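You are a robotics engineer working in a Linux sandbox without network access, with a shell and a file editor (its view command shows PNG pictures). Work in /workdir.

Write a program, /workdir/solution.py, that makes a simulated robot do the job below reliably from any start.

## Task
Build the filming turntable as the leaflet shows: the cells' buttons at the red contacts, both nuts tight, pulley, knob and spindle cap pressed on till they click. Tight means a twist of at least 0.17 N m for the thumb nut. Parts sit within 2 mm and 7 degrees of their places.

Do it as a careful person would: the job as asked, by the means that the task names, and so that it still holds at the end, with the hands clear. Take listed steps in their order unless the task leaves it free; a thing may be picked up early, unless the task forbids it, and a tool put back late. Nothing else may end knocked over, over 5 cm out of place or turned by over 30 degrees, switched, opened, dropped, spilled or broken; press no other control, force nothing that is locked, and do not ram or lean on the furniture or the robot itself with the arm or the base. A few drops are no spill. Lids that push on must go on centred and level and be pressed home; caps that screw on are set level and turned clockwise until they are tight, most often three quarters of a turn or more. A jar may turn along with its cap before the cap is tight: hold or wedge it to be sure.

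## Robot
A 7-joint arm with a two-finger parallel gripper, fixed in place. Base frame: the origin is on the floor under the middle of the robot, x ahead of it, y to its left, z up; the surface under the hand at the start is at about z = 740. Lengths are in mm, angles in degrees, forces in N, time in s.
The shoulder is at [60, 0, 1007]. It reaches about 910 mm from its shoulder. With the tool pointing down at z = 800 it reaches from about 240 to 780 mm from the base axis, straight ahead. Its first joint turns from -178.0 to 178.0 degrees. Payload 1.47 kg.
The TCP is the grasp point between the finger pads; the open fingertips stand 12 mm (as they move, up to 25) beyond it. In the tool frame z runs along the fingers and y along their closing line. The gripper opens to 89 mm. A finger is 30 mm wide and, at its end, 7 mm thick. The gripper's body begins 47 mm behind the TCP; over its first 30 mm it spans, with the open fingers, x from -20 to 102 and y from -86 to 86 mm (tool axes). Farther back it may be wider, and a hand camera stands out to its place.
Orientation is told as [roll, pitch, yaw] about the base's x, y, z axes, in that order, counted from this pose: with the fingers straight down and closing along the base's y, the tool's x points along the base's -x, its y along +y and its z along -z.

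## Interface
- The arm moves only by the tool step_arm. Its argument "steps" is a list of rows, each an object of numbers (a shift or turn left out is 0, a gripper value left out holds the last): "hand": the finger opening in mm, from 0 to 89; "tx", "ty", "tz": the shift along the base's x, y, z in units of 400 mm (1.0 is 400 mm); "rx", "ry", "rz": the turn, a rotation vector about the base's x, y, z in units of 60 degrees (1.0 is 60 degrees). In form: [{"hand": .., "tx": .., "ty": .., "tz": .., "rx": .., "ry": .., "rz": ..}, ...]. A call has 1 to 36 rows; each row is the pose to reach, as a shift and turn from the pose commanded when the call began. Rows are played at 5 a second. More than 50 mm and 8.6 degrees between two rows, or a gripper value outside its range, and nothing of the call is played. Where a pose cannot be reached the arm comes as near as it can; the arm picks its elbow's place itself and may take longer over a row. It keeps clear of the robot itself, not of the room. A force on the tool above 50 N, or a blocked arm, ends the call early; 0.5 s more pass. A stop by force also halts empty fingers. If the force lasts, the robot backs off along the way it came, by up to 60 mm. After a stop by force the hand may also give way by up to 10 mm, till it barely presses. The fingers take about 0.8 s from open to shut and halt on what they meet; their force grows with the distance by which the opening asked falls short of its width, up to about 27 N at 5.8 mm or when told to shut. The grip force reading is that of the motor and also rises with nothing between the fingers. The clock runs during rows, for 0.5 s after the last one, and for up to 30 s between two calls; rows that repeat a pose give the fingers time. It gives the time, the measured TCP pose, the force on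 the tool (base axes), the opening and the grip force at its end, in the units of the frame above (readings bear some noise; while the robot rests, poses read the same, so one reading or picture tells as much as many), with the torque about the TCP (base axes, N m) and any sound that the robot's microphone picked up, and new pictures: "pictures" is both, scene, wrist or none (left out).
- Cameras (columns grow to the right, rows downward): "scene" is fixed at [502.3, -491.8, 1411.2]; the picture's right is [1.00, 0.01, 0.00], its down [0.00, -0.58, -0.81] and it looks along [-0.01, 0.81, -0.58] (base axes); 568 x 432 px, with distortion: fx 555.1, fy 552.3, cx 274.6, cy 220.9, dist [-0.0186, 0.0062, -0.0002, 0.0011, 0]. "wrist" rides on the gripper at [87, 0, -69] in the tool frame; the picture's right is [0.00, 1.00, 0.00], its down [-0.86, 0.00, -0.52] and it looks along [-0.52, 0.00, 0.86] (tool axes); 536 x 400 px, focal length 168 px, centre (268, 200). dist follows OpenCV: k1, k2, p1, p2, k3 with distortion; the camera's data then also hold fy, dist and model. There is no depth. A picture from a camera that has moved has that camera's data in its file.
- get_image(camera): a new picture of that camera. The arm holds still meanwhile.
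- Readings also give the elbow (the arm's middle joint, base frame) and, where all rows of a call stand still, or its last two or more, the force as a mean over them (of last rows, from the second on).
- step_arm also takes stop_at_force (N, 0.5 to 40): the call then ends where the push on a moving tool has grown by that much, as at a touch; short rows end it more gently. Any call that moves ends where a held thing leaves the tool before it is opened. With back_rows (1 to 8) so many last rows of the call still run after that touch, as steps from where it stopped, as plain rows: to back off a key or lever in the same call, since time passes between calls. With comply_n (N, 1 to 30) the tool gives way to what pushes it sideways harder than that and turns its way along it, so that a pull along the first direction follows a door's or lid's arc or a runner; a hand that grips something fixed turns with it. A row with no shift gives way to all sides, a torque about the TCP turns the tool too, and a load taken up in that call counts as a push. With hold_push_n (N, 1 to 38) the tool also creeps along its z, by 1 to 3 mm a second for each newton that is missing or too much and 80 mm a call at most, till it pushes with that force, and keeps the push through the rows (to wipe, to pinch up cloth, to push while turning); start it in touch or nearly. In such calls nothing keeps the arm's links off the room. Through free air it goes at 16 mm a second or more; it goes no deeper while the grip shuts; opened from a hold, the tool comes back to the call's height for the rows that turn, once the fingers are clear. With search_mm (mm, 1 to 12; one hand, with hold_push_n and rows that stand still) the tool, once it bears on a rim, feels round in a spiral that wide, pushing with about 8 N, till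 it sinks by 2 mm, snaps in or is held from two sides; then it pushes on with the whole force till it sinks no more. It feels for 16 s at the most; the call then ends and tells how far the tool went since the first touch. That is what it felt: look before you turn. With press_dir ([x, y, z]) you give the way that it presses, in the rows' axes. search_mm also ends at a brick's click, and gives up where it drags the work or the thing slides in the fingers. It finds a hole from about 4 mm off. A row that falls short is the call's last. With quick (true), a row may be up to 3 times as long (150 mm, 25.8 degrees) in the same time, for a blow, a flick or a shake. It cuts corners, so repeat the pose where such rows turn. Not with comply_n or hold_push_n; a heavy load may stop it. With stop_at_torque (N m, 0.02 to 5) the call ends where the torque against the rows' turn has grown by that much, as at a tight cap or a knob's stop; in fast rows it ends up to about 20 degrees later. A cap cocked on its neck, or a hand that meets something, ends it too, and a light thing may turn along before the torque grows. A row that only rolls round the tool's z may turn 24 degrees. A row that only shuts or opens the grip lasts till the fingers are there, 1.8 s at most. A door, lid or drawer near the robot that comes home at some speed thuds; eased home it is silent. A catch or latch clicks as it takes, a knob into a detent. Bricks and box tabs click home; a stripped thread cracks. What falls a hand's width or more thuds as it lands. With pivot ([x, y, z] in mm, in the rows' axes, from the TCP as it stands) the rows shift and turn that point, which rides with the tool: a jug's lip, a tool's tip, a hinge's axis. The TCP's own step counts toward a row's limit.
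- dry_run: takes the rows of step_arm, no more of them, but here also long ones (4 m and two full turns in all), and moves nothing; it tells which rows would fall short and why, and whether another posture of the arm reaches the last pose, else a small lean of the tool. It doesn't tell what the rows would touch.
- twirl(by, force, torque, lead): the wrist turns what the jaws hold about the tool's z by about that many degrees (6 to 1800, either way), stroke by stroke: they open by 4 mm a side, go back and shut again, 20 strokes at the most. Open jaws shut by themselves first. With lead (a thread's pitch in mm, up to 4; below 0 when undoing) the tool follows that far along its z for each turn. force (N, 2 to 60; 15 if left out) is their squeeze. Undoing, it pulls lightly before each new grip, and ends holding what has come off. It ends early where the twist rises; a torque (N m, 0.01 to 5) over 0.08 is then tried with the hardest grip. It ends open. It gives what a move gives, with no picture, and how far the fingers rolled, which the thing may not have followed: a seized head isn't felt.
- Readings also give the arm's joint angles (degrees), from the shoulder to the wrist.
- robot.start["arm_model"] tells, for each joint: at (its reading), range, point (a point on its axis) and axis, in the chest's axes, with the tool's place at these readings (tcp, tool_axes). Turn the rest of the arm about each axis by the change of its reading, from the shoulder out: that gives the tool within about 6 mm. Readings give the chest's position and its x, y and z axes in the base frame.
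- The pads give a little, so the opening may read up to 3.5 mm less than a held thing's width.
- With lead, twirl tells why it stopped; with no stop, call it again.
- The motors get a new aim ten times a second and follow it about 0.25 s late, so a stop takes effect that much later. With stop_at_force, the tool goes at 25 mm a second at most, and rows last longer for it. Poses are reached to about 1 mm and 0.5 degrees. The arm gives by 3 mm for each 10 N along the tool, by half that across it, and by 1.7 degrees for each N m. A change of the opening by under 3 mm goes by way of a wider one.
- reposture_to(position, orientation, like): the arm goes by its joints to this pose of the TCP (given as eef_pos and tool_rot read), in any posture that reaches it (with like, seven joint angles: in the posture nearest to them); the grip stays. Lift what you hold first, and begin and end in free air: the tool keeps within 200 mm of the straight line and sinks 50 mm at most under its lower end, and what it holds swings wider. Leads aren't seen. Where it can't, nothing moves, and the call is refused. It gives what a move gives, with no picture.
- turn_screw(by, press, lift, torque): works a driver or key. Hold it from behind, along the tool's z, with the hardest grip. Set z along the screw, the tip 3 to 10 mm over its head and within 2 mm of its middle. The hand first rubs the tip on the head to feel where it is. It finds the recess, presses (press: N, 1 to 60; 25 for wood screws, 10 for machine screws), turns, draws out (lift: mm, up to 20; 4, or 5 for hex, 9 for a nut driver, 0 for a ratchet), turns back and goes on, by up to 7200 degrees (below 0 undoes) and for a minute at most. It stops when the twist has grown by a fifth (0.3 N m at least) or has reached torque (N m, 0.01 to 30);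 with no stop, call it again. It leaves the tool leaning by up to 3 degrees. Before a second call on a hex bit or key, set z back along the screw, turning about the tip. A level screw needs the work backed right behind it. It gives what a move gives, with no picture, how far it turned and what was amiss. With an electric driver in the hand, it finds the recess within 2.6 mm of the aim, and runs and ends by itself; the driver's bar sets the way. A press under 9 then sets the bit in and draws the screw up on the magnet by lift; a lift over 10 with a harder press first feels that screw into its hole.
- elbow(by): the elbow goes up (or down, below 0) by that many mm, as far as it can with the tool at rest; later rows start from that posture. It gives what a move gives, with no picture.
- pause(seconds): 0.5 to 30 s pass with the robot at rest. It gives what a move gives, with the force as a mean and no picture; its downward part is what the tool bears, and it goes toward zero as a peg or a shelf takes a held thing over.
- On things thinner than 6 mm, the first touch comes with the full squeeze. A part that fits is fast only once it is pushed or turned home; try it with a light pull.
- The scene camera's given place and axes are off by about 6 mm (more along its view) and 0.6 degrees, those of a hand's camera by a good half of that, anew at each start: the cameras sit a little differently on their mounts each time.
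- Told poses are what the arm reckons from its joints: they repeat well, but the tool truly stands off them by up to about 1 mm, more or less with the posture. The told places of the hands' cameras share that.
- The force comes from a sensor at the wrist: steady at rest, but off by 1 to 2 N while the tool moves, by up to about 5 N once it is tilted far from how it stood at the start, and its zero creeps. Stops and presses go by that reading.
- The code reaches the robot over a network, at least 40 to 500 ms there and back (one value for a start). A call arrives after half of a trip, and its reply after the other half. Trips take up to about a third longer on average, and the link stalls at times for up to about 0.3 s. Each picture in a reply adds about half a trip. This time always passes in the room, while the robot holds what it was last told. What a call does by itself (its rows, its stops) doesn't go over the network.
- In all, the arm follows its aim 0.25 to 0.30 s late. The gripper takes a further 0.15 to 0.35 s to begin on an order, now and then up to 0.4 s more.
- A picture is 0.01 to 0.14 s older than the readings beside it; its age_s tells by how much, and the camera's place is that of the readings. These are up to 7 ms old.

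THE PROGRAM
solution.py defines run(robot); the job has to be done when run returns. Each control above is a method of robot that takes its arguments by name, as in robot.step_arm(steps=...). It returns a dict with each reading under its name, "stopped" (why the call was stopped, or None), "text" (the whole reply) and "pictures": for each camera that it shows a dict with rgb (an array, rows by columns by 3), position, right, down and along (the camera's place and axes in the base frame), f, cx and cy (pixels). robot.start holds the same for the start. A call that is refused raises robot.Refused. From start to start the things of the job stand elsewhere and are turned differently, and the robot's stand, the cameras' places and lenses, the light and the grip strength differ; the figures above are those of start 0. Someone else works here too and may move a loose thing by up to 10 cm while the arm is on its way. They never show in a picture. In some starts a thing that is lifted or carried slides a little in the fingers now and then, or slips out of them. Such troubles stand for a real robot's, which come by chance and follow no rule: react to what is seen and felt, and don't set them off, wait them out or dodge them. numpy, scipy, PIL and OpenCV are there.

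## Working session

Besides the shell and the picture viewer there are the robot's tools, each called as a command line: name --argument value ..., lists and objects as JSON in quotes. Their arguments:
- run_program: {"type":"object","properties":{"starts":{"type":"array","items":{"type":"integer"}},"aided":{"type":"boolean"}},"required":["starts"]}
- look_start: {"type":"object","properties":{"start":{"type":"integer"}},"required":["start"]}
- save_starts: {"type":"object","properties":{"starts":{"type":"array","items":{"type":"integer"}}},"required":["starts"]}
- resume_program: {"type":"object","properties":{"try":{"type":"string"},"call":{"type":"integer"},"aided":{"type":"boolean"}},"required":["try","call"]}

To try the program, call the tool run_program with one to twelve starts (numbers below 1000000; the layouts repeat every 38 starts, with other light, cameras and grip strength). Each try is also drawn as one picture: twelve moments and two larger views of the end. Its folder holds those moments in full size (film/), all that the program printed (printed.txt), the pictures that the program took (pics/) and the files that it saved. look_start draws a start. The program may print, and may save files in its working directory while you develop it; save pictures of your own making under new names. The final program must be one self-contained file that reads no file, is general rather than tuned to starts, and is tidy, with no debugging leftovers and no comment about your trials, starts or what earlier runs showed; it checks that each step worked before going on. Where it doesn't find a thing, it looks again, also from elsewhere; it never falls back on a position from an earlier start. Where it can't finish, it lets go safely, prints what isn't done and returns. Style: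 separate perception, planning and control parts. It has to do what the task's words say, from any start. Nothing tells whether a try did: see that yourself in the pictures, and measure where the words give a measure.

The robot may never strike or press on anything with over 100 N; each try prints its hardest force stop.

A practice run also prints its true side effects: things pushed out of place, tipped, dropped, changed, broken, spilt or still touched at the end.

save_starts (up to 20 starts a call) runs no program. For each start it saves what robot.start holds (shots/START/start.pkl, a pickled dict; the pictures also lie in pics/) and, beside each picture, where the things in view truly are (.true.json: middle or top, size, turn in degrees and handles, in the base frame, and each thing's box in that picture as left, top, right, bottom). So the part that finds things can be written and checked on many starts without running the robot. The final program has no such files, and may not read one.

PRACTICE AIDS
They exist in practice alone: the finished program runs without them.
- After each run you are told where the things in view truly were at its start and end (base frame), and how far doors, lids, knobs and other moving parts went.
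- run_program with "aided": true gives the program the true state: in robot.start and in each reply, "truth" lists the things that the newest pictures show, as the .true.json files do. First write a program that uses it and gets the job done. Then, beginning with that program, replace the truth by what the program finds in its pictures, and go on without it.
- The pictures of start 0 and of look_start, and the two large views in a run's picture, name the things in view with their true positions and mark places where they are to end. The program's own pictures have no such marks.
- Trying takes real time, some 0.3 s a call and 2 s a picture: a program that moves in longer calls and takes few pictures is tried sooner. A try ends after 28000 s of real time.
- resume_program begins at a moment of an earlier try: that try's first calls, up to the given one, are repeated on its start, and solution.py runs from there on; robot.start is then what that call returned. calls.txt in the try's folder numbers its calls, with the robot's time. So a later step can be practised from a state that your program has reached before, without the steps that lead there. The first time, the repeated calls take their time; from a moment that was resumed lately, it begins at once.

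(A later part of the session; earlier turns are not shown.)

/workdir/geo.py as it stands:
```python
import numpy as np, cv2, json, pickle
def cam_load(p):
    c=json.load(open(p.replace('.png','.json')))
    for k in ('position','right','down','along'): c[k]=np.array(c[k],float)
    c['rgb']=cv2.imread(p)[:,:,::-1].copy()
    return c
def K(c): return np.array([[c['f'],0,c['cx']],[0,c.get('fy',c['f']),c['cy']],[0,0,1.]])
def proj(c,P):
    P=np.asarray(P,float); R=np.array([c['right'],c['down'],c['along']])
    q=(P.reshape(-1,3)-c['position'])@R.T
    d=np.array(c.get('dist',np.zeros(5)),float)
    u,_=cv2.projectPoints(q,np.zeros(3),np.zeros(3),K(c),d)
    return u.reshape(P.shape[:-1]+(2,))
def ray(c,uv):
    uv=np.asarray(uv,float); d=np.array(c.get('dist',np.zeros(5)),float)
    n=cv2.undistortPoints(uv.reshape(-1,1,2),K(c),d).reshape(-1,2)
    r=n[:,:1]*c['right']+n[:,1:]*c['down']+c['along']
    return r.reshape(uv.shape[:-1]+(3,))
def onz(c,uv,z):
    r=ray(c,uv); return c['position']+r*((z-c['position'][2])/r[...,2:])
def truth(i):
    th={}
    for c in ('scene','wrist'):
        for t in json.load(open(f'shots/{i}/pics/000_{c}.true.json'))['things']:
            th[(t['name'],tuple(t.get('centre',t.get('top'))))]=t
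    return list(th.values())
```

run_program --starts '[24]'

```text
start 24: the program ran to its end; ended at 133 s after 71 calls; force stops 0; side effects: none; picture: runs/005_start24/film.png
truly, at the start (base frame, mm): turntable base middle [496.0, 327.0, 773.0], turned -48.0 degrees; small motor middle [425.0, 229.0, 752.0], turned -107.0 degrees; idler wheel middle [139.0, 486.0, 747.0], turned 162.0 degrees; thrust bearing middle [237.0, 315.0, 744.0], turned 63.0 degrees; drive wheel middle [222.0, 412.0, 748.0], turned -97.0 degrees; steel ball middle [447.0, 151.0, 748.0], turned -142.0 degrees; steel ball middle [496.0, 24.0, 748.0], turned -127.0 degrees; steel ball middle [378.0, 119.0, 748.0], turned 48.0 degrees; steel ball middle [684.0, -26.0, 748.0], turned -142.0 degrees; cell cover middle [712.0, 162.0, 759.0], turned -44.0 degrees; control board middle [453.0, 67.0, 759.0], turned -61.0 degrees; turntable platter middle [317.0, 498.0, 747.0], turned -44.0 degrees; walnut riser middle [193.0, 539.0, 757.0], turned -37.0 degrees; drive pulley middle [385.0, 195.0, 746.0], turned 150.0 degrees; teal cell middle [606.0, 114.0, 757.0], turned -44.0 degrees; teal cell middle [666.0, 55.0, 757.0], turned -44.0 degrees
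truly, at the end (base frame, mm): turntable base middle [496.0, 327.0, 773.0], turned -48.0 degrees; small motor middle [425.0, 229.0, 752.0], turned -107.0 degrees; idler wheel middle [139.0, 486.0, 747.0], turned 162.0 degrees; thrust bearing middle [237.0, 315.0, 744.0], turned 63.0 degrees; drive wheel middle [222.0, 412.0, 748.0], turned -97.0 degrees; steel ball middle [447.0, 151.0, 748.0], turned -142.0 degrees; steel ball middle [496.0, 24.0, 748.0], turned -127.0 degrees; steel ball middle [378.0, 119.0, 748.0], turned 48.0 degrees; steel ball middle [684.0, -26.0, 748.0], turned -142.0 degrees; cell cover middle [712.0, 162.0, 759.0], turned -44.0 degrees; control board middle [453.0, 67.0, 759.0], turned -61.0 degrees; turntable platter middle [343.0, 561.0, 747.0], turned -44.0 degrees; walnut riser middle [193.0, 539.0, 757.0], turned -37.0 degrees; drive pulley middle [385.0, 195.0, 746.0], turned 150.0 degrees; teal cell middle [606.0, 114.0, 757.0], turned -44.0 degrees; teal cell middle [666.0, 55.0, 757.0], turned -44.0 degrees
0.3 -0.1] [ 0.05  0.09 -0.27] F [0.4, -0.6, 0.0] w 88.7 0.0 stop None t 102.7 [  75.   13.    6.  121.   -2.   46. -158.]
go [193. 539. 850.] err [ 0.5  0.5 -0.1] [-0.05  0.28  0.06] F [0.1, 0.1, 0.4] w 88.7 0.1 stop None t 103.9 [  74.   24.    2.  106.   -1.   51. -160.]
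go [223.6 584.7 805. ] err [-0.2  0.  -0.1] [0.06 0.08 0.16] F [-0.1, 0.2, -0.2] w 88.7 0.0 stop None t 105.5 [  73.   37.    2.   93.   -2.   50. -161.]
go [193. 539. 805.] err [-0.2  0.  -0.1] [0.11 0.17 0.16] F [0.0, 0.1, -0.2] w 88.7 0.0 stop None t 107.2 [  73.   28.    3.  108.   -2.   44. -159.]
go [193. 539. 850.] err [-0.3 -0.5 -0.3] [0.11 0.17 0.06] F [-0.1, -0.1, 0.0] w 88.7 0.0 stop None t 108.5 [  75.   24.    2.  106.   -1.   50. -160.]
go [317. 498. 850.] err [-1.4  0.7 -0.3] [0.01 0.14 0.2 ] F [-0.2, 0.0, 0.1] w 88.7 0.1 stop None t 110.1 [  64.   25.   -2.  104.    1.   51. -161.]
go [357.4 535.3 792. ] err [-0.3 -0.5  0. ] [0.  0.  0.1] F [0.2, -0.4, 0.1] w 88.7 0.1 stop None t 111.7 [  64.   39.   -3.   92.    3.   50. -164.]
go [317. 498. 792.] err [-0.3  0.1  0. ] [0.  0.  0.2] F [0.1, 0.0, 0.0] w 88.7 0.0 stop None t 113.4 [  65.   30.   -2.  106.    2.   44. -161.]
go [317. 498. 850.] err [-0.3  0.   0.5] [0.  0.  0.1] F [-0.2, -0.3, 0.2] w 88.7 0.1 stop None t 114.9 [  66.   24.   -4.  104.    2.   51. -162.]
go [400. 200. 900.] err [ 0.1 -0.8 -0.1] [ 0.3 -0.  -0.1] F [0.1, 0.0, -0.1] w 88.7 0.1 stop None t 117.4 [  48.  -10.  -17.  139.   -3.   50. -147.]
go [400. 200. 900.] err [ 0.   0.  -0.1] [0.3 0.  0. ] F [0.1, 0.0, 0.1] w 88.7 0.0 stop None t 119.0 [  48.  -10.  -17.  139.   -4.   50. -147.]
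go [400. 200. 900.] err [ 0.   0.  -0.1] [0.3 0.  0. ] F [0.0, 0.0, -0.2] w 69.9 0.1 stop None t 121.4 [  48.  -10.  -17.  139.   -4.   50. -147.]
go [400. 200. 900.] err [ 0.   0.  -0.1] [0.3 0.  0. ] F [-0.1, 0.1, 0.0] w 49.9 0.0 stop None t 123.7 [  48.  -10.  -17.  139.   -4.   50. -147.]
go [400. 200. 900.] err [ 0.   0.  -0.1] [0.3 0.  0. ] F [-0.2, 0.0, 0.2] w 29.9 0.0 stop None t 125.9 [  48.  -10.  -17.  139.   -4.   50. -147.]
go [400. 200. 900.] err [ 0.   0.  -0.1] [0.3 0.  0. ] F [0.0, 0.1, 0.0] w 14.8 0.1 stop None t 128.5 [  48.  -10.  -17.  139.   -4.   50. -147.]
go [400. 200. 900.] err [ 0.   0.  -0.1] [0.3 0.  0. ] F [-0.2, 0.2, 0.0] w 0.0 22.4 stop None t 130.8 [  48.  -10.  -17.  139.   -4.   50. -147.]
go [400. 200. 900.] err [ 0.   0.  -0.1] [0.3 0.  0. ] F [-0.1, 0.1, 0.0] w 88.7 0.2 stop None t 133.0 [  48.  -10.  -17.  139.   -4.   50. -147.]
```

```bash
cd /workdir; ls runs/005_start24/pics/*wrist.png | xargs -n1 basename | tr '\n' ' '; cut -c1-190 runs/005_start24/printed.txt | sed -n '1,32p'; cat > tmp/crop.py <<'E'
import sys; sys.path.insert(0,'.')
from geo import *
def look(c,P,half,n=400,up=None):
    """virtual pinhole view aimed at P; half = half width in mm at P"""
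    P=np.array(P,float); z=P-c['position']; d=np.linalg.norm(z); z/=d
    if up is None: up=np.array([0,0,1.]) if z[2]>-0.97 else c['down']
    x=np.cross(z,up); x/=np.linalg.norm(x); y=np.cross(z,x)
    g=(np.arange(n)+.5)/n*2*half-half; u,v=np.meshgrid(g,g)
    m=proj(c,P+u[...,None]*x+v[...,None]*y).astype(np.float32)
    return cv2.remap(c['rgb'][:,:,::-1],m[...,0],m[...,1],cv2.INTER_LANCZOS4)
def grid(ims,w):
    ims=list(ims)
    while len(ims)%w: ims.append(np.zeros_like(ims[0]))
    return np.vstack([np.hstack(ims[i:i+w]) for i in range(0,len(ims),w)])
E
```

```text
000_wrist.png 002_wrist.png 003_wrist.png 005_wrist.png 006_wrist.png 007_wrist.png 009_wrist.png 010_wrist.png 011_wrist.png 013_wrist.png 014_wrist.png 016_wrist.png 017_wrist.png 018_wrist.png 020_wrist.png 021_wrist.png 022_wrist.png 025_wrist.png 027_wrist.png 028_wrist.png 034_wrist.png 035_wrist.png 039_wrist.png 040_wrist.png 044_wrist.png 045_wrist.png 049_wrist.png 050_wrist.png 054_wrist.png 055_wrist.png 059_wrist.png 060_wrist.png 064_wrist.png 065_wrist.png 069_wrist.png 070_wrist.png 074_wrist.png 075_wrist.png 079_wrist.png 080_wrist.png 084_wrist.png 085_wrist.png 086_wrist.png 087_wrist.png 088_wrist.png 089_wrist.png time: 2.2
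eef_pos: [400.5, 199.4, 980.3]
tool_rot: [-0.2, 0.1, -0.1]
ft_force: [-0.2, 0.0, -0.1]
torque: [-0.01, -0.04, 0.0]
gripper_width: 88.7
grip_force: 0.1
joint angles: [48.3, -15.4, -16.3, 130.0, -4.9, 65.0, -145.4]
elbow: [51.9, -32.0, 1303.0]
chest position: [-0.1, 0.1, 1007.0]
chest axes: [[1.0, 0.0, 0.0], [0.0, 1.0, 0.0], [0.0, 0.0, 1.0]]
go [420. 270. 950.] err [ 0.1 -0.8 -0.1] [ 0.   0.  -0.1] F [-0.6, 0.1, 0.5] w 88.7 0.0 stop None t 3.7 [  52.   -3.  -15.  123.   -1.   60. -158.]
go [464.8 406.5 830. ] err [ 0.2 -0.7 -0.6] [-0.02  0.1   0.1 ] F [-0.5, 0.2, -0.1] w 88.7 0.0 stop None t 6.0 [  53.   29.   -9.  102.    6.   50. -151.]
go [518.3 347.1 830. ] err [-0.2 -0.2  0.3] [-0.02  0.1   0.1 ] F [0.1, -0.1, 0.0] w 88.7 0.1 stop None t 8.5 [  48.   29.  -12.  101.    8.   50. -160.]
go [572.6 301.7 830. ] err [-0.1 -0.5  0.4] [-0.02  0.1   0.1 ] F [-0.1, 0.2, 0.0] w 88.7 0.0 stop None t 10.2 [  40.   33.  -12.   96.    8.   52. -167.]
go [599.3 272.  830. ] err [ 0.8  0.1 -0.1] [-0.02  0.1   0.1 ] F [-0.1, 0.3, -0.3] w 88.7 0.1 stop None t 11.8 [  36.   35.  -12.   92.    9.   54. -171.]
go [569.6 245.3 830. ] err [-0.1 -0.2  0. ] [ 0.06 -0.22 -0.1 ] F [-0.3, 0.2, 0.1] w 88.7 0.0 stop None t 14.8 [  48.   30.  -26.  104.   16.   50. -117.]
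go [522.8 297.3 830. ] err [ 0.4  0.4 -0.3] [ 0.06 -0.22  0.  ] F [-0.1, -0.2, 0.1] w 88.7 0.0 stop None t 16.5 [  54.   27.  -24.  108.   14.   48. -109.]
go [490.8 362.7 830. ] err [ 0.3 -0.1  0.3] [ 0.06 -0.22  0.  ] F [-0.3, -0.1, 0.4] w 88.7 0.0 stop None t 18.2 [  61.   29.  -24.  104.   14.   50. -101.]
go [422.4 408.7 830. ] err [ 0.   0.1 -0.5] [ 0.06 -0.22 -0.1 ] F [0.0, 0.0, -0.1] w 88.7 0.1 stop None t 20.1 [ 68.  25. -21. 109.  12.  48. -92.]
go [397.1 332.2 830. ] err [-0.4 -0.1 -0.4] [ 0.21 -0.08  0.  ] F [0.0, 0.2, 0.2] w 88.7 0.2 stop None t 23.8 [ 85.  16. -41. 126.  16.  42.  -9.]
go [444.  280.2 830. ] err [ 0.5 -0.3 -0.1] [ 0.21 -0.08  0.  ] F [0.1, 0.1, 0.2] w 88.7 0.0 stop None t 25.6 [ 77.  17. -42. 126.  16.  43. -18.]
go [490.8 228.1 830. ] err [ 0.4 -0.3  0. ] [ 0.21 -0.08  0.  ] F [-0.4, 0.1, -0.2] w 88.7 0.1 stop None t 27.2 [ 70.  20. -44. 123.  20.  44. -28.]
go [542.8 275.  830. ] err [ 0.2 -0.3 -0.1] [0.07 0.07 0.1 ] F [-0.3, 0.0, -0.2] w 88.7 0.1 stop None t 31.0 [ 75.  39. -54. 104.  38.  56.  53.]
go [481.1 313.6 830. ] err [-0.  -0.7 -0.1] [0.07 0.07 0.1 ] F [0.0, 0.0, 0.0] w 88.7 0.1 stop None t 32.8 [ 87.  34. -56. 113.  35.  53.  60.]
go [449.2 379.  830. ] err [ 0.2 -0.  -0.2] [0.07 0.07 0.1 ] F [-0.4, -0.2, 0.2] w 88.7 0.1 stop None t 34.5 [ 91.  37. -54. 108.  36.  55.  68.]
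go [409.  423.6 830. ] err [-0.  -0.2 -0.1] [0.07 0.07 0.2 ] F [-0.2, 0.1, -0.1] w 88.7 0.1 stop None t 36.3 [ 96.  37. -53. 106.  36.  55.  75.]
go [421.7 260.1 860. ] err [-0.3 -0.1 -0.1] [ 0.07 -0.07 -0.  ] F [-0.1, 0.0, 0.2] w 88.7 0.1 stop None t 39.7 [ 89.   7. -54. 131.   8.  45. -12.]
go [377.8 301.3 800. ] err [-0.2 -0.  -0.3] [-0.13  0.29  0.03] F [-0.3, -0.3, 0.5] w 88.7 0.0 stop None t 41.5 [ 90.   8. -43. 148.  21.  12. -14.]
go [424.7 249.3 800. ] err [-0.2  0.1  0.1] [-0.13  0.29  0.03] F [0.1, -0.1, 0.3] w 88.7 0.1 stop None t 43.2 [ 78.   9. -40. 146.  28.  14. -30.]
go [471.5 197.3 800. ] err [-0.3 -0.3  0.1] [-0.13  0.29  0.03] F [-0.3, -0.3, 0.1] w 88.7 0.0 stop None t 44.9 [ 69.  12. -40. 142.  38.  18. -47.]
go [421.7 260.1 890. ] err [ 0.  -0.3  0.4] [-0.01 -0.14  0.1 ] F [-0.4, 0.2, 0.4] w 88.7 0.1 stop None t 46.7 [ 85.   2. -50. 129.   1.  50.  -8.]
```

```bash
cd /workdir; python3 -c "
from tmp.crop import *
D='runs/005_start24/pics/%03d_wrist.png'
b=np.array([496,327,740.]); a=np.radians(-48); Rb=np.array([[np.cos(a),-np.sin(a),0],[np.sin(a),np.cos(a),0],[0,0,1]])
ims=[look(cam_load(D%n),b+Rb@p,h,560) for n,p,h in ((7,[75,35,20],65),(20,[75,35,20],65),(28,[75,35,20],65),(9,[75,35,20],65),(17,[75,35,20],65),(27,[-35,0,25],65))]
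cv2.imwrite('tmp/a.png',grid(ims,3))
"
```

```text
(no output)
```

View /workdir/tmp/a.png

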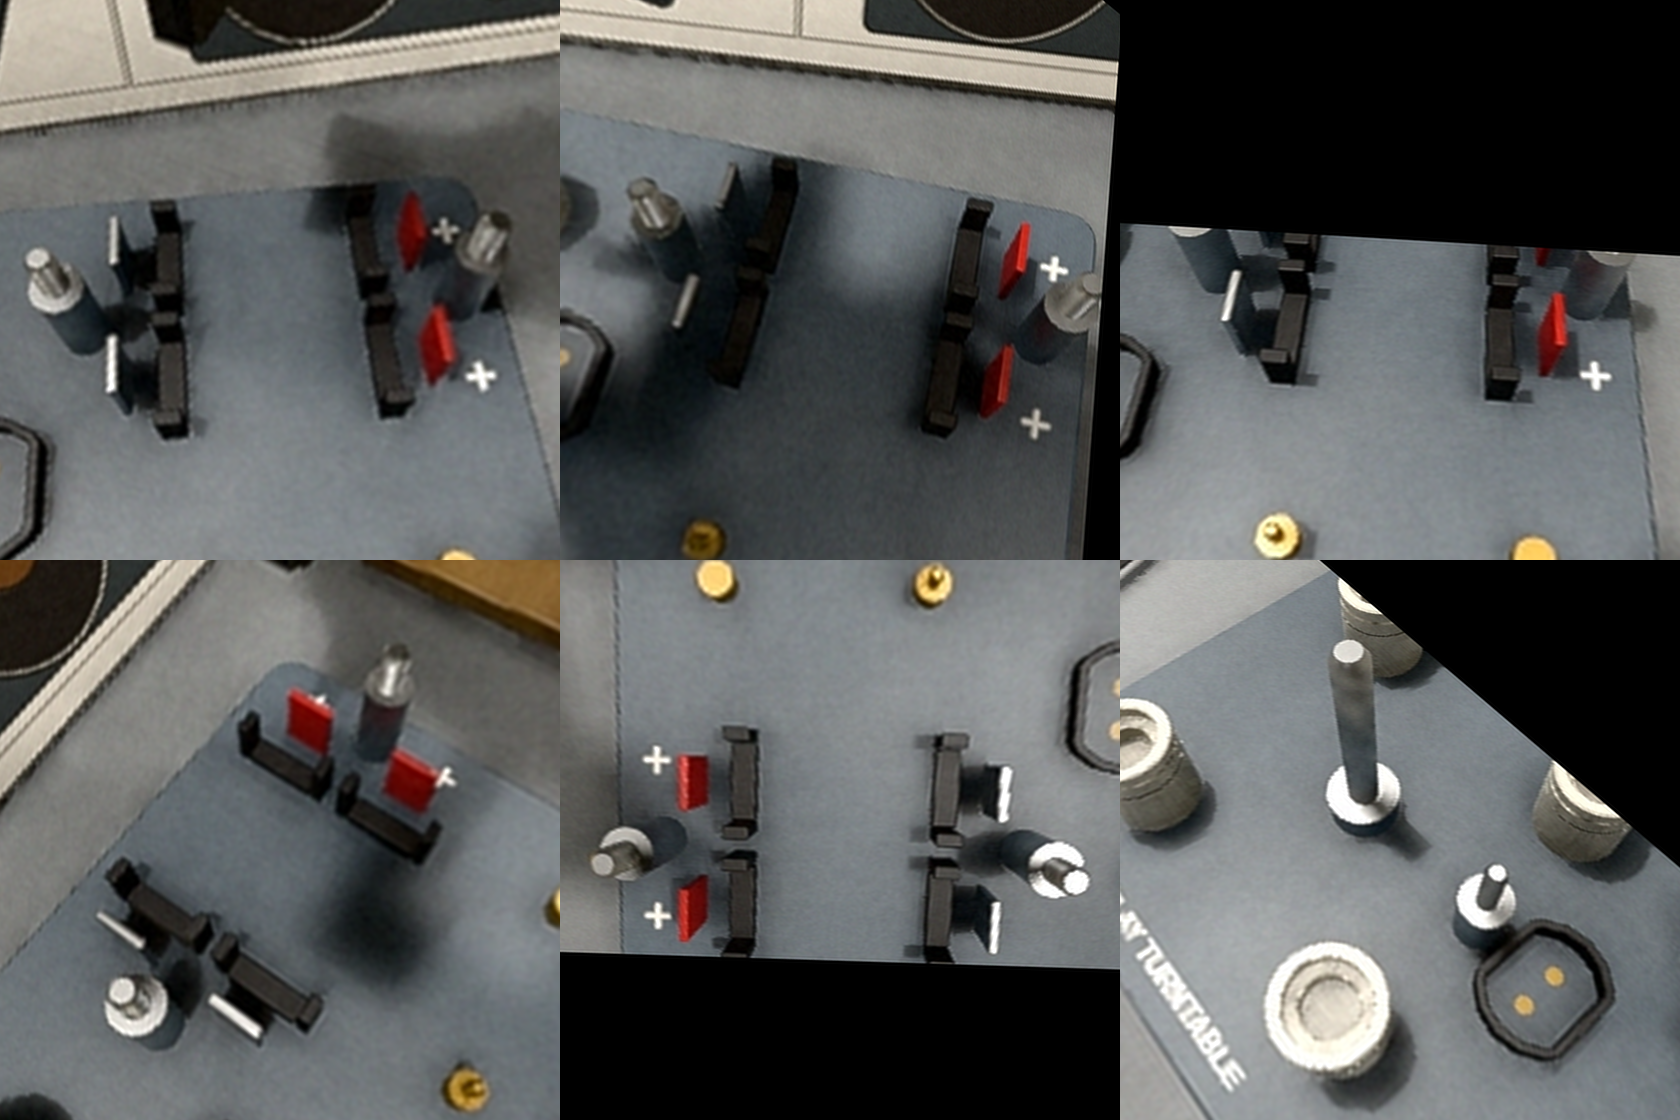

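```bash
cd /workdir; python3 -c "
from tmp.crop import *
D='runs/005_start24/pics/%03d_wrist.png'
L=[(34,[425,229,752],25),(35,[425,229,752],25),(39,[453,67,759],45),(40,[453,67,759],45),(44,[636,85,757],85),(45,[636,85,757],85),(49,[712,162,759],70),(50,[712,162,759],70),(54,[385,195,746],15),(55,[385,195,746],15),(59,[237,315,744],22),(60,[237,315,744],22),(64,[222,412,748],35),(65,[222,412,748],35),(69,[139,486,747],22),(70,[139,486,747],22),(74,[193,539,757],42),(75,[193,539,757],42),(79,[343,561,747],80),(80,[343,561,747],80)]
ims=[look(cam_load(D%n),p,h,340) for n,p,h in L]
cv2.imwrite('tmp/a.png',grid(ims,5))
"
```

```text
(no output)
```

View /workdir/tmp/a.png

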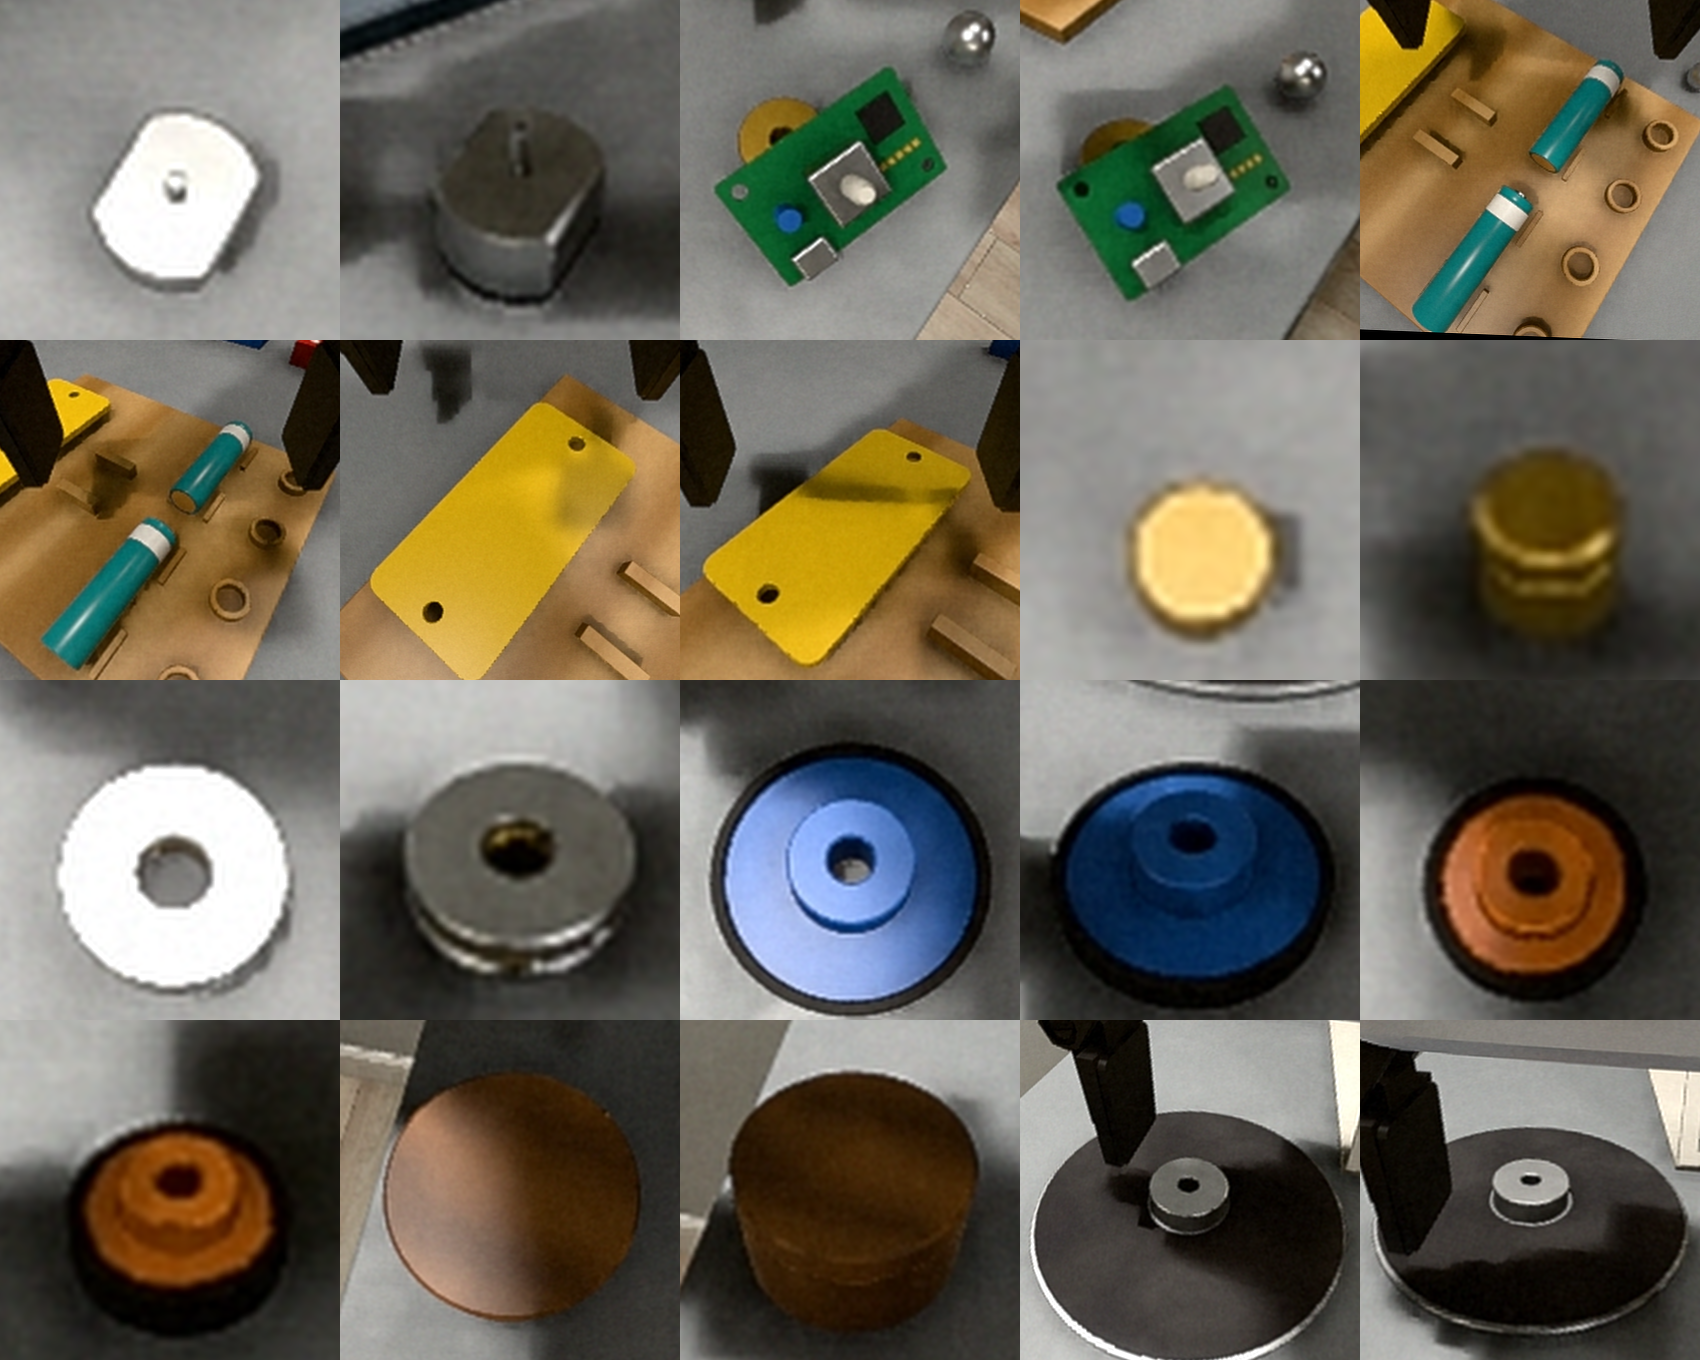

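```bash
cd /workdir; cat >> tmp/crop.py <<'E'
def Rz(a):
    a=np.radians(a); return np.array([[np.cos(a),-np.sin(a),0],[np.sin(a),np.cos(a),0],[0,0,1]])
def ortho(c,o,R,box,z,s,ticks=10):
    u,v=np.meshgrid(np.arange(box[0],box[1],1/s)+.5/s,np.arange(box[3],box[2],-1/s)-.5/s)
    P=np.stack([u,v,u*0+z],-1)@R.T+o
    m=proj(c,P).astype(np.float32)
    m[((P-c['position'])@c['along'])<1]=-10
    im=cv2.remap(c['rgb'][:,:,::-1],m[...,0],m[...,1],cv2.INTER_LANCZOS4)
    if ticks:
        for x in range(int(np.ceil(box[0]/ticks))*ticks,int(box[1]),ticks):
            for y in range(int(np.ceil(box[2]/ticks))*ticks,int(box[3]),ticks):
                cv2.circle(im,(int((x-box[0])*s),int((box[3]-y)*s)),1,(0,255,0),-1)
            if x%(2*ticks)==0: cv2.putText(im,str(x),(int((x-box[0])*s)-8,12),0,0.4,(0,255,255),1)
        for y in range(int(np.ceil(box[2]/ticks))*ticks,int(box[3]),ticks):
            if y%(2*ticks)==0: cv2.putText(im,str(y),(0,int((box[3]-y)*s)+4),0,0.4,(0,255,255),1)
    return im
E
python3 -c "
from tmp.crop import *
D='runs/005_start24/pics/%03d_wrist.png'
b=np.array([496,327,740.])
ims=[ortho(cam_load(D%n),b,Rz(-48),(-140,140,-80,80),6,5) for n in (5,16)]
cv2.imwrite('tmp/a.png',grid(ims,1))
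for n in (5,16): print(Rz(48)@(cam_load(D%n)['position']-b))
"
```

```text
[-42.63072078 -45.85173547 159.5       ]
[  0.42728579  16.16655272 159.5       ]
```

View /workdir/tmp/a.png

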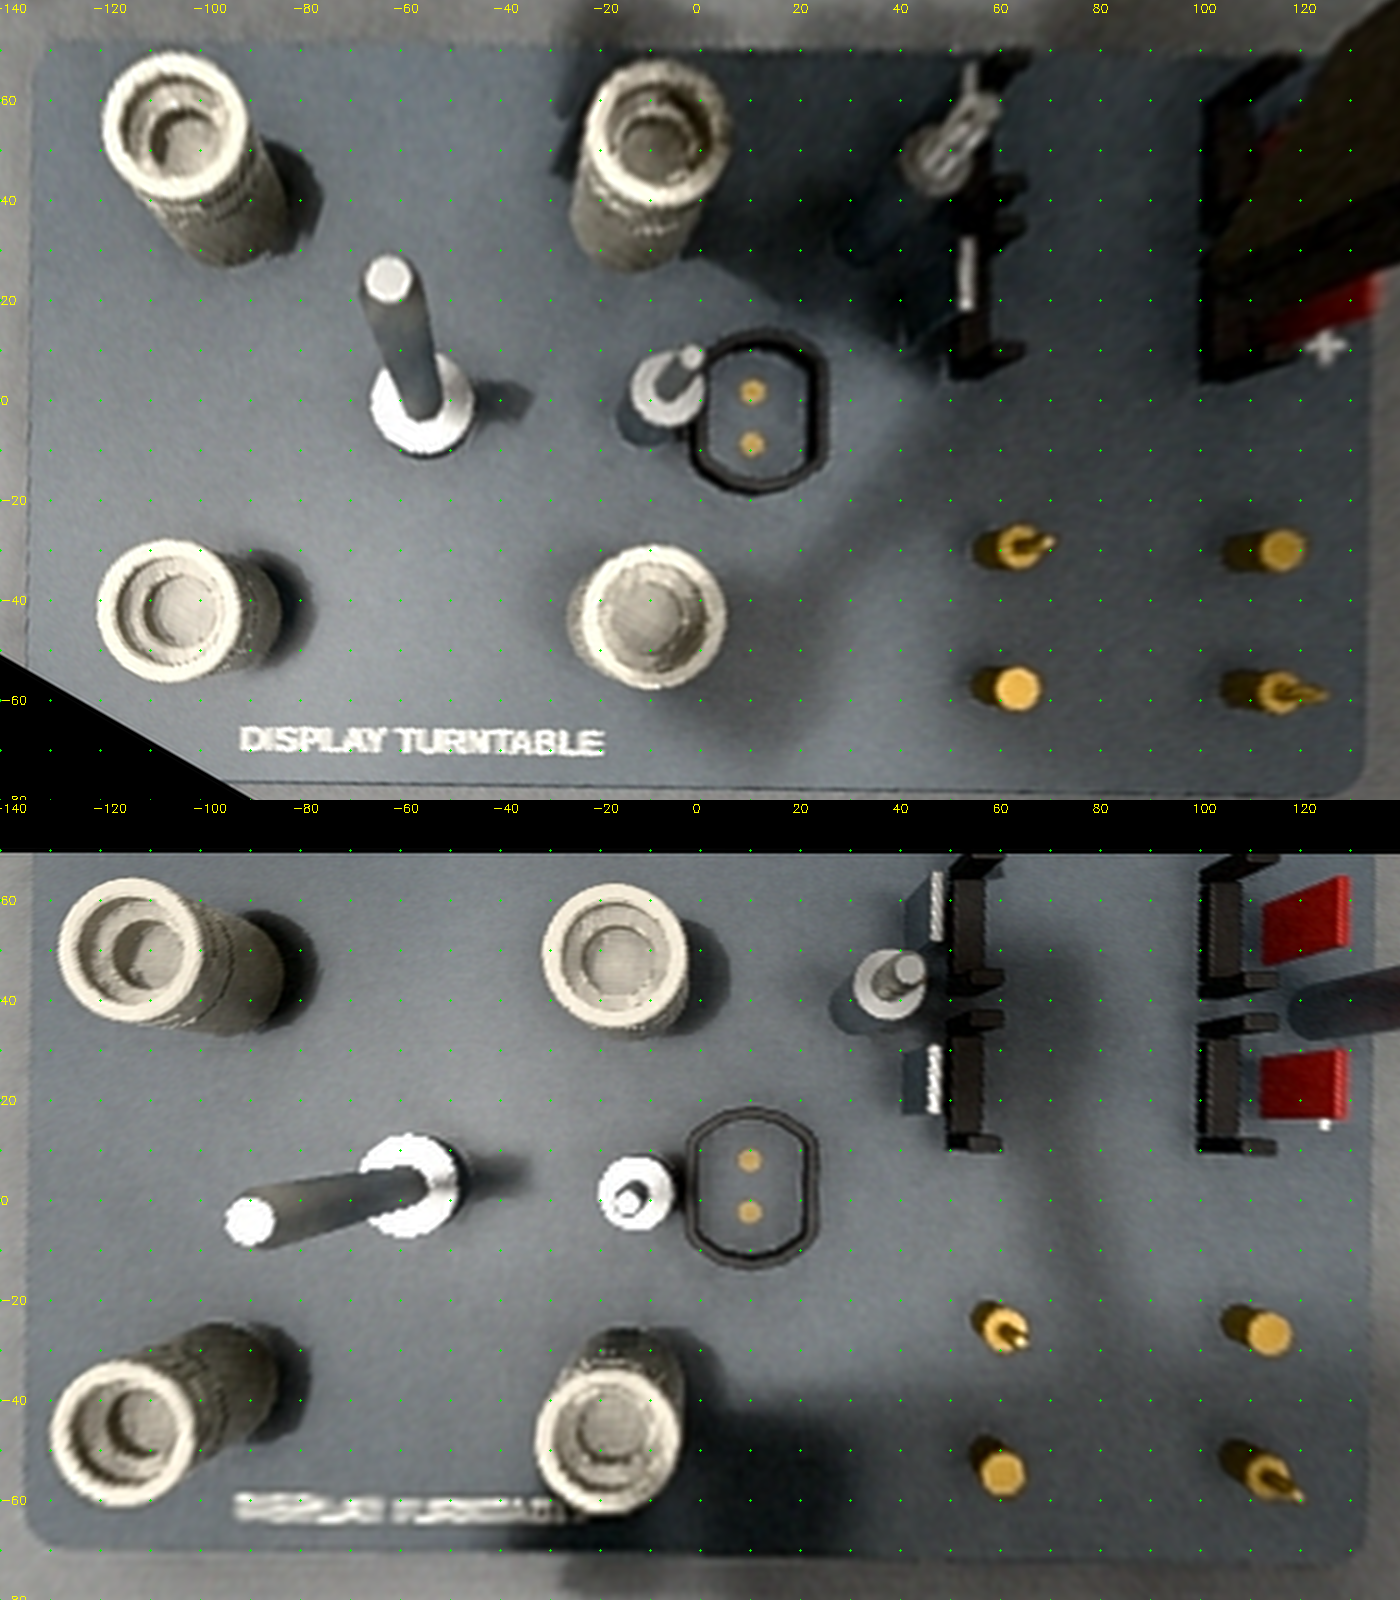

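```bash
cd /workdir; cat > ba.py <<'E'
from tmp.crop import *
from scipy.optimize import least_squares
from scipy.spatial.transform import Rotation as Rot
from scipy.ndimage import map_coordinates
def fix(c,h):
    c=dict(c); R=np.array([c['right'],c['down'],c['along']]).T
    c['position']=c['position']+R@h[:3]
    R=R@Rot.from_rotvec(h[3:6],degrees=True).as_matrix()
    c['right'],c['down'],c['along']=R.T
    if len(h)>6: c['f']=c['f']+h[6]
    return c
def pj(c,P):
    q=(P-c['position'])@np.array([c['right'],c['down'],c['along']]).T
    return q[:,:2]/np.maximum(q[:,2:],1)*c['f']+[c['cx'],c['cy']]
def circ(x,y,z,r,n=24,pol=1):
    a=np.arange(n)*2*np.pi/n; N=np.stack([np.cos(a),np.sin(a),0*a],1)
    return np.array([x,y,z])+r*N,N,np.full(n,pol)
def seg(a,b,nrm,n=20,pol=1):
    t=(np.arange(n)[:,None]+.5)/n
    return np.array(a)*(1-t)+np.array(b)*t,np.tile(np.array(nrm,float),(n,1)),np.full(n,pol)
def cat(L): return [np.concatenate(k) for k in zip(*L)]
def edges(c,P,N,pol,w,chan=None,thr=6):
    # pol=1: inside brighter; 0: any (colour)
    u=pj(c,P); T=np.cross([0,0,1.],N); t=pj(c,P+.1*T)-u; n=np.stack([t[:,1],-t[:,0]],1); n/=np.linalg.norm(n,axis=1,keepdims=True)+1e-9
    n*=np.sign(((pj(c,P+.1*N)-u)*n).sum(1))[:,None]
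    s=np.arange(-w-.5,w+.51,.25); S=u[:,None]+n[:,None]*s[None,:,None]
    im=c.setdefault('fl',c['rgb'].astype(np.float32))
    pr=cv2.remap(im,S[...,0].astype(np.float32),S[...,1].astype(np.float32),cv2.INTER_CUBIC)
    g=pr[:,:-4]-pr[:,4:]; s=s[2:-2]
    G=np.where(pol[:,None]==0,np.linalg.norm(g,axis=2)/1.7,g.mean(2)*pol[:,None])
    k=np.argmax(G,1); kk=np.clip(k,1,len(s)-2); i=np.arange(len(k))
    a,b,d=G[i,kk-1],G[i,kk],G[i,kk+1]
    off=s[kk]+.25*np.clip(.5*(a-d)/np.minimum(a-2*b+d,-1e-6),-1,1)
    ok=(k==kk)&(b>thr)&(u[:,0]>5)&(u[:,0]<530)&(u[:,1]>5)&(u[:,1]<350)&~((u[:,1]>228)&(np.abs(np.abs(u[:,0]-268)-110)<55))
    return u+n*off[:,None],n,ok
def solve(cams,model,par,free,ws=(4,3,2,1.5,1.5),jit=0,verbose=True):
    par=dict(par); J=np.zeros((len(cams),3))
    def world(p):
        P,N,pol=model(p); R=Rz(p['yaw'])
        return P@R.T+[p['X'],p['Y'],p['Z']],N@R.T,pol
    def cam(p,i,J):
        c=fix(cams[i],np.array([p['h%d'%k] for k in range(7)])); c['position']=c['position']+J[i]; c['cx']=c['cx']+p.get('dcx',0); c['cy']=c['cy']+p.get('dcy',0); return c
    for c in cams: c['fl']=c['rgb'].astype(np.float32)
    for w in ws:
        P,N,pol=world(par); obs=[edges(cam(par,i,J),P,N,pol,w) for i in range(len(cams))]
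        def res(x):
            p=dict(par); p.update(zip(free,x)); P,_,_=world(p); Jx=x[len(free):].reshape(-1,3) if jit else J
            r=[((pj(cam(p,i,Jx),P)-u)*n).sum(1)[ok] for i,(u,n,ok) in enumerate(obs)]
            if jit: r.append(Jx.ravel()/jit*.5)
            return np.concatenate(r)
        x0=np.array([par[k] for k in free]+(list(J.ravel()) if jit else []),float)
        s=least_squares(res,x0,loss='cauchy',f_scale=max(.25,w/5),max_nfev=15)
        par.update(zip(free,s.x))
        if jit: J=s.x[len(free):].reshape(-1,3)
    r=res(s.x)
    if verbose: print('n',len(r),'mad',np.median(np.abs(r)).round(3),{k:round(float(par[k]),2) for k in free}); 
    return par,J,[cam(par,i,J) for i in range(len(cams))],world
def overlay(c,P,at,half,n=400):
    at=np.array(at,float); im=look(c,at,half,n); z=at-c['position']; d=np.linalg.norm(z); z/=d
    up=np.array([0,0,1.]) if z[2]>-0.97 else c['down']
    x=np.cross(z,up); x/=np.linalg.norm(x); y=np.cross(z,x)
    q=P-c['position']; q=q*(d/(q@z))[:,None]
    for a,b in zip((q@x+half)/2/half*n-.5,(q@y+half)/2/half*n-.5): cv2.circle(im,(int(a*16),int(b*16)),16,(0,255,0),-1,cv2.LINE_AA,4)
    return im
E
cat > tmp/b1.py <<'E'
import sys; sys.path.insert(0,'.')
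from ba import *
D='runs/005_start24/pics/%03d_wrist.png'
cams=[cam_load(D%n) for n in (3,5,6,7,9,10,11,13,14,16,17,18,20,21,22,25,27,28)]
def model(p):
    L=[]
    for i in range(4): L.append(circ(p['cx%d'%i],p['cy%d'%i],p['cz'],p['cr'],32))
    for i in range(4): L.append(circ(p['sx%d'%i],p['sy%d'%i],p['sz'],p['sr'],12))
    z=p['pz']
    L+=[seg((-120,72,z),(120,72,z),(0,1,0),30,0),seg((-120,-72,z),(120,-72,z),(0,-1,0),30,0),seg((-130,-62,z),(-130,62,z),(-1,0,0),20,0),seg((130,-62,z),(130,62,z),(1,0,0),20,0)] if p.get('out') else []
    for i in range(2): L.append(circ(p['gx'],p['gy%d'%i],p['gz'],p['gr'],8))
    return cat(L)
par=dict(X=496,Y=327,Z=740,yaw=-48.4,cz=31,cr=12,sz=16,sr=4,pz=6,gx=10,gy0=5,gy1=-5,gz=6,gr=2.3)
for i,(a,b) in enumerate(((-96,41),(-14,41),(-96,-41),(-14,-41))): par['cx%d'%i]=a; par['cy%d'%i]=b
for i,(a,b) in enumerate(((57,-27),(106,-27),(57,-53),(106,-53))): par['sx%d'%i]=a; par['sy%d'%i]=b
for k in range(7): par['h%d'%k]=0
H=['h%d'%k for k in range(6)]
par,J,cs,world=solve(cams,model,par,['X','Y','yaw','Z']+H[:3],ws=(7,6,5))
G=[k for k in par if k[0] in 'csg']
par,J,cs,world=solve(cams,model,par,G+H,ws=(4,3,2))
par,J,cs,world=solve(cams,model,par,G+H,ws=(2,1.5),jit=.3)
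print(J.round(2).T)
par,J,cs,world=solve(cams,model,par,G+H+['h6'],ws=(2,1.5),jit=.3)
pickle.dump(par,open('tmp/par.pkl','wb'))
E
python3 tmp/b1.py
```

```text
n 2631 mad 1.462 {'X': 495.87, 'Y': 326.32, 'yaw': -48.37, 'Z': 748.07, 'h0': 0.52, 'h1': 6.43, 'h2': -3.92}
n 2694 mad 0.198 {'cz': 25.64, 'cr': 11.55, 'sz': 9.5, 'sr': 3.74, 'gx': 9.7, 'gy0': 4.53, 'gy1': -5.48, 'gz': 1.66, 'gr': 2.08, 'cx0': -92.16, 'cy0': 38.26, 'cx1': -14.23, 'cy1': 38.39, 'cx2': -91.96, 'cy2': -39.72, 'cx3': -14.02, 'cy3': -39.53, 'sx0': 55.92, 'sy0': -25.42, 'sx1': 103.9, 'sy1': -25.32, 'sx2': 55.99, 'sy2': -51.37, 'sx3': 103.99, 'sy3': -51.26, 'h0': 0.35, 'h1': 2.77, 'h2': 4.31, 'h3': 0.12, 'h4': 0.18, 'h5': -0.46}
n 2726 mad 0.136 {'cz': 25.94, 'cr': 11.55, 'sz': 9.81, 'sr': 3.75, 'gx': 9.7, 'gy0': 4.49, 'gy1': -5.51, 'gz': 1.97, 'gr': 2.08, 'cx0': -92.1, 'cy0': 38.31, 'cx1': -14.13, 'cy1': 38.38, 'cx2': -92.03, 'cy2': -39.63, 'cx3': -14.05, 'cy3': -39.55, 'sx0': 55.92, 'sy0': -25.48, 'sx1': 103.9, 'sy1': -25.43, 'sx2': 55.95, 'sy2': -51.44, 'sx3': 103.97, 'sy3': -51.38, 'h0': 0.41, 'h1': 2.95, 'h2': 4.0, 'h3': 0.13, 'h4': 0.13, 'h5': -0.42}
[[ 0.05 -0.12 -0.03  0.04 -0.16  0.03  0.35  0.05 -0.15  0.07  0.2  -0.42
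  -0.07  0.12  0.01  0.06 -0.05 -0.09]
 [ 0.39 -0.05  0.01 -0.12  0.06 -0.25 -0.05  0.28  0.01 -0.3   0.05 -0.
  -0.01 -0.02  0.04  0.18 -0.01 -0.  ]
 [ 0.05  0.06  0.03  0.13  0.    0.22 -0.05  0.05  0.19 -0.15 -0.07 -0.09
  -0.27 -0.2   0.01 -0.15  0.08 -0.  ]]
n 2728 mad 0.129 {'cz': 25.97, 'cr': 11.54, 'sz': 9.81, 'sr': 3.74, 'gx': 9.72, 'gy0': 4.47, 'gy1': -5.52, 'gz': 1.97, 'gr': 2.08, 'cx0': -92.07, 'cy0': 38.33, 'cx1': -14.12, 'cy1': 38.41, 'cx2': -92.0, 'cy2': -39.62, 'cx3': -14.05, 'cy3': -39.53, 'sx0': 55.9, 'sy0': -25.45, 'sx1': 103.86, 'sy1': -25.4, 'sx2': 55.93, 'sy2': -51.41, 'sx3': 103.93, 'sy3': -51.34, 'h0': 0.42, 'h1': 2.74, 'h2': 3.33, 'h3': 0.03, 'h4': 0.12, 'h5': -0.42, 'h6': 0.91}
```

```bash
cd /workdir; cat > tmp/b2.py <<'E'
import sys; sys.path.insert(0,'.')
from ba import *
D='runs/005_start24/pics/%03d_wrist.png'
ids=(3,5,6,7,9,10,11,13,14,16,17,18,20,21,22,25,27,28)
cams=[cam_load(D%n) for n in ids]
par=pickle.load(open('tmp/par.pkl','rb')); par['h6']=0
def m0(p):
    L=[circ(-53+a*38.9,b*38.9,24,11.55,32) for a in (1,-1) for b in (1,-1)]
    L+=[circ(80+a*24,-38+b*13,p['sz'],3.75,12) for a in (1,-1) for b in (1,-1)]
    L+=[circ(9.75,b*5,.1,2.08,8) for b in (1,-1)]
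    return cat(L)
par.update(Z=750,sz=8)
H=['h%d'%k for k in range(6)]
par,J,cs,world=solve(cams,m0,par,['X','Y','Z','yaw','sz']+H,ws=(2,1.5,1.5),jit=.3)
pickle.dump((par,cs),open('tmp/cal24.pkl','wb'))
p0={k:par[k] for k in ('X','Y','Z','yaw')}; p0.update({'h%d'%k:0 for k in range(7)})
def fc(name,x,y,z,r,pol=1,ws=(3,2,1.5,1.5)):
    print(name,end=' '); solve(cs,lambda p:circ(p['x'],p['y'],p['z'],p['r'],16,pol),dict(p0,x=x,y=y,z=z,r=r),list('xyzr'),ws=ws)
fc('spindle tip',-53,0,59,2.8); fc('collar',-53,0,8,9); fc('idler collar',-10.6,0,17,6); fc('idler tip',-10.6,0,30,1.7)
fc('stud L collar',30,38,22,5.5); fc('stud R collar',118,38,22,5.5);fc('stud L tip',30,38,37,2); fc('stud R tip',118,38,37,2)
fc('pin',56,-25,15,1); fc('pin',104,-51,15,1); fc('cup in',-91.9,-38.9,24,8.5,-1)
def out(p):
    z=p['z']; return cat([seg((-120,p['t'],z),(120,p['t'],z),(0,1,0),30,-1),seg((-120,p['b'],z),(120,p['b'],z),(0,-1,0),30,-1),seg((p['l'],-62,z),(p['l'],62,z),(-1,0,0),20,-1),seg((p['r'],-62,z),(p['r'],62,z),(1,0,0),20,-1)])
solve(cs,out,dict(p0,z=0,t=72,b=-72,l=-130,r=130),list('ztblr'),ws=(2,1.5))
o=np.array([par['X'],par['Y'],par['Z']]); R=Rz(par['yaw'])
ims=[ortho(cs[ids.index(n)],o,R,(20,135,0,75),z,7,5) for n,z in ((17,0),(17,12),(7,0),(7,12),(20,12),(20,20))]
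for n in (17,7,20): print(R.T@(cs[ids.index(n)]['position']-o))
cv2.imwrite('tmp/a.png',grid(ims,2))
E
python3 tmp/b2.py
```

```text
n 2727 mad 0.141 {'X': 495.41, 'Y': 326.01, 'Z': 749.66, 'yaw': -48.25, 'sz': 7.66, 'h0': 0.37, 'h1': 2.77, 'h2': 4.41, 'h3': 0.13, 'h4': 0.16, 'h5': -0.45}
spindle tip n 210 mad 0.225 {'x': -52.94, 'y': -0.0, 'z': 56.5, 'r': 2.69}
collar n 234 mad 0.141 {'x': -53.02, 'y': -0.0, 'z': 7.93, 'r': 9.16}
idler collar n 255 mad 0.16 {'x': -10.63, 'y': -0.02, 'z': 17.06, 'r': 6.18}
idler tip n 264 mad 0.175 {'x': -10.62, 'y': 0.03, 'z': 32.39, 'r': 1.65}
stud L collar n 117 mad 0.553 {'x': 30.57, 'y': 37.29, 'z': 23.27, 'r': 4.3}
stud R collar n 83 mad 0.595 {'x': 116.45, 'y': 36.97, 'z': 24.66, 'r': 5.18}
stud L tip n 60 mad 0.435 {'x': 29.48, 'y': 38.75, 'z': 36.45, 'r': 2.84}
stud R tip n 88 mad 0.494 {'x': 118.01, 'y': 36.47, 'z': 36.83, 'r': 0.67}
pin n 239 mad 0.159 {'x': 55.97, 'y': -24.97, 'z': 14.7, 'r': 0.73}
pin n 196 mad 0.172 {'x': 103.98, 'y': -51.02, 'z': 14.5, 'r': 0.71}
cup in n 196 mad 0.237 {'x': -91.91, 'y': -38.89, 'z': 23.96, 'r': 8.66}
n 1105 mad 0.206 {'z': -1.12, 't': 72.05, 'b': -71.98, 'l': -130.02, 'r': 130.03}
[ 70.83949817  12.81094683 147.68615641]
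[ 69.09435198 -29.6062596  147.32655132]
[ 82.58299738 -19.80888501 146.84655168]
```

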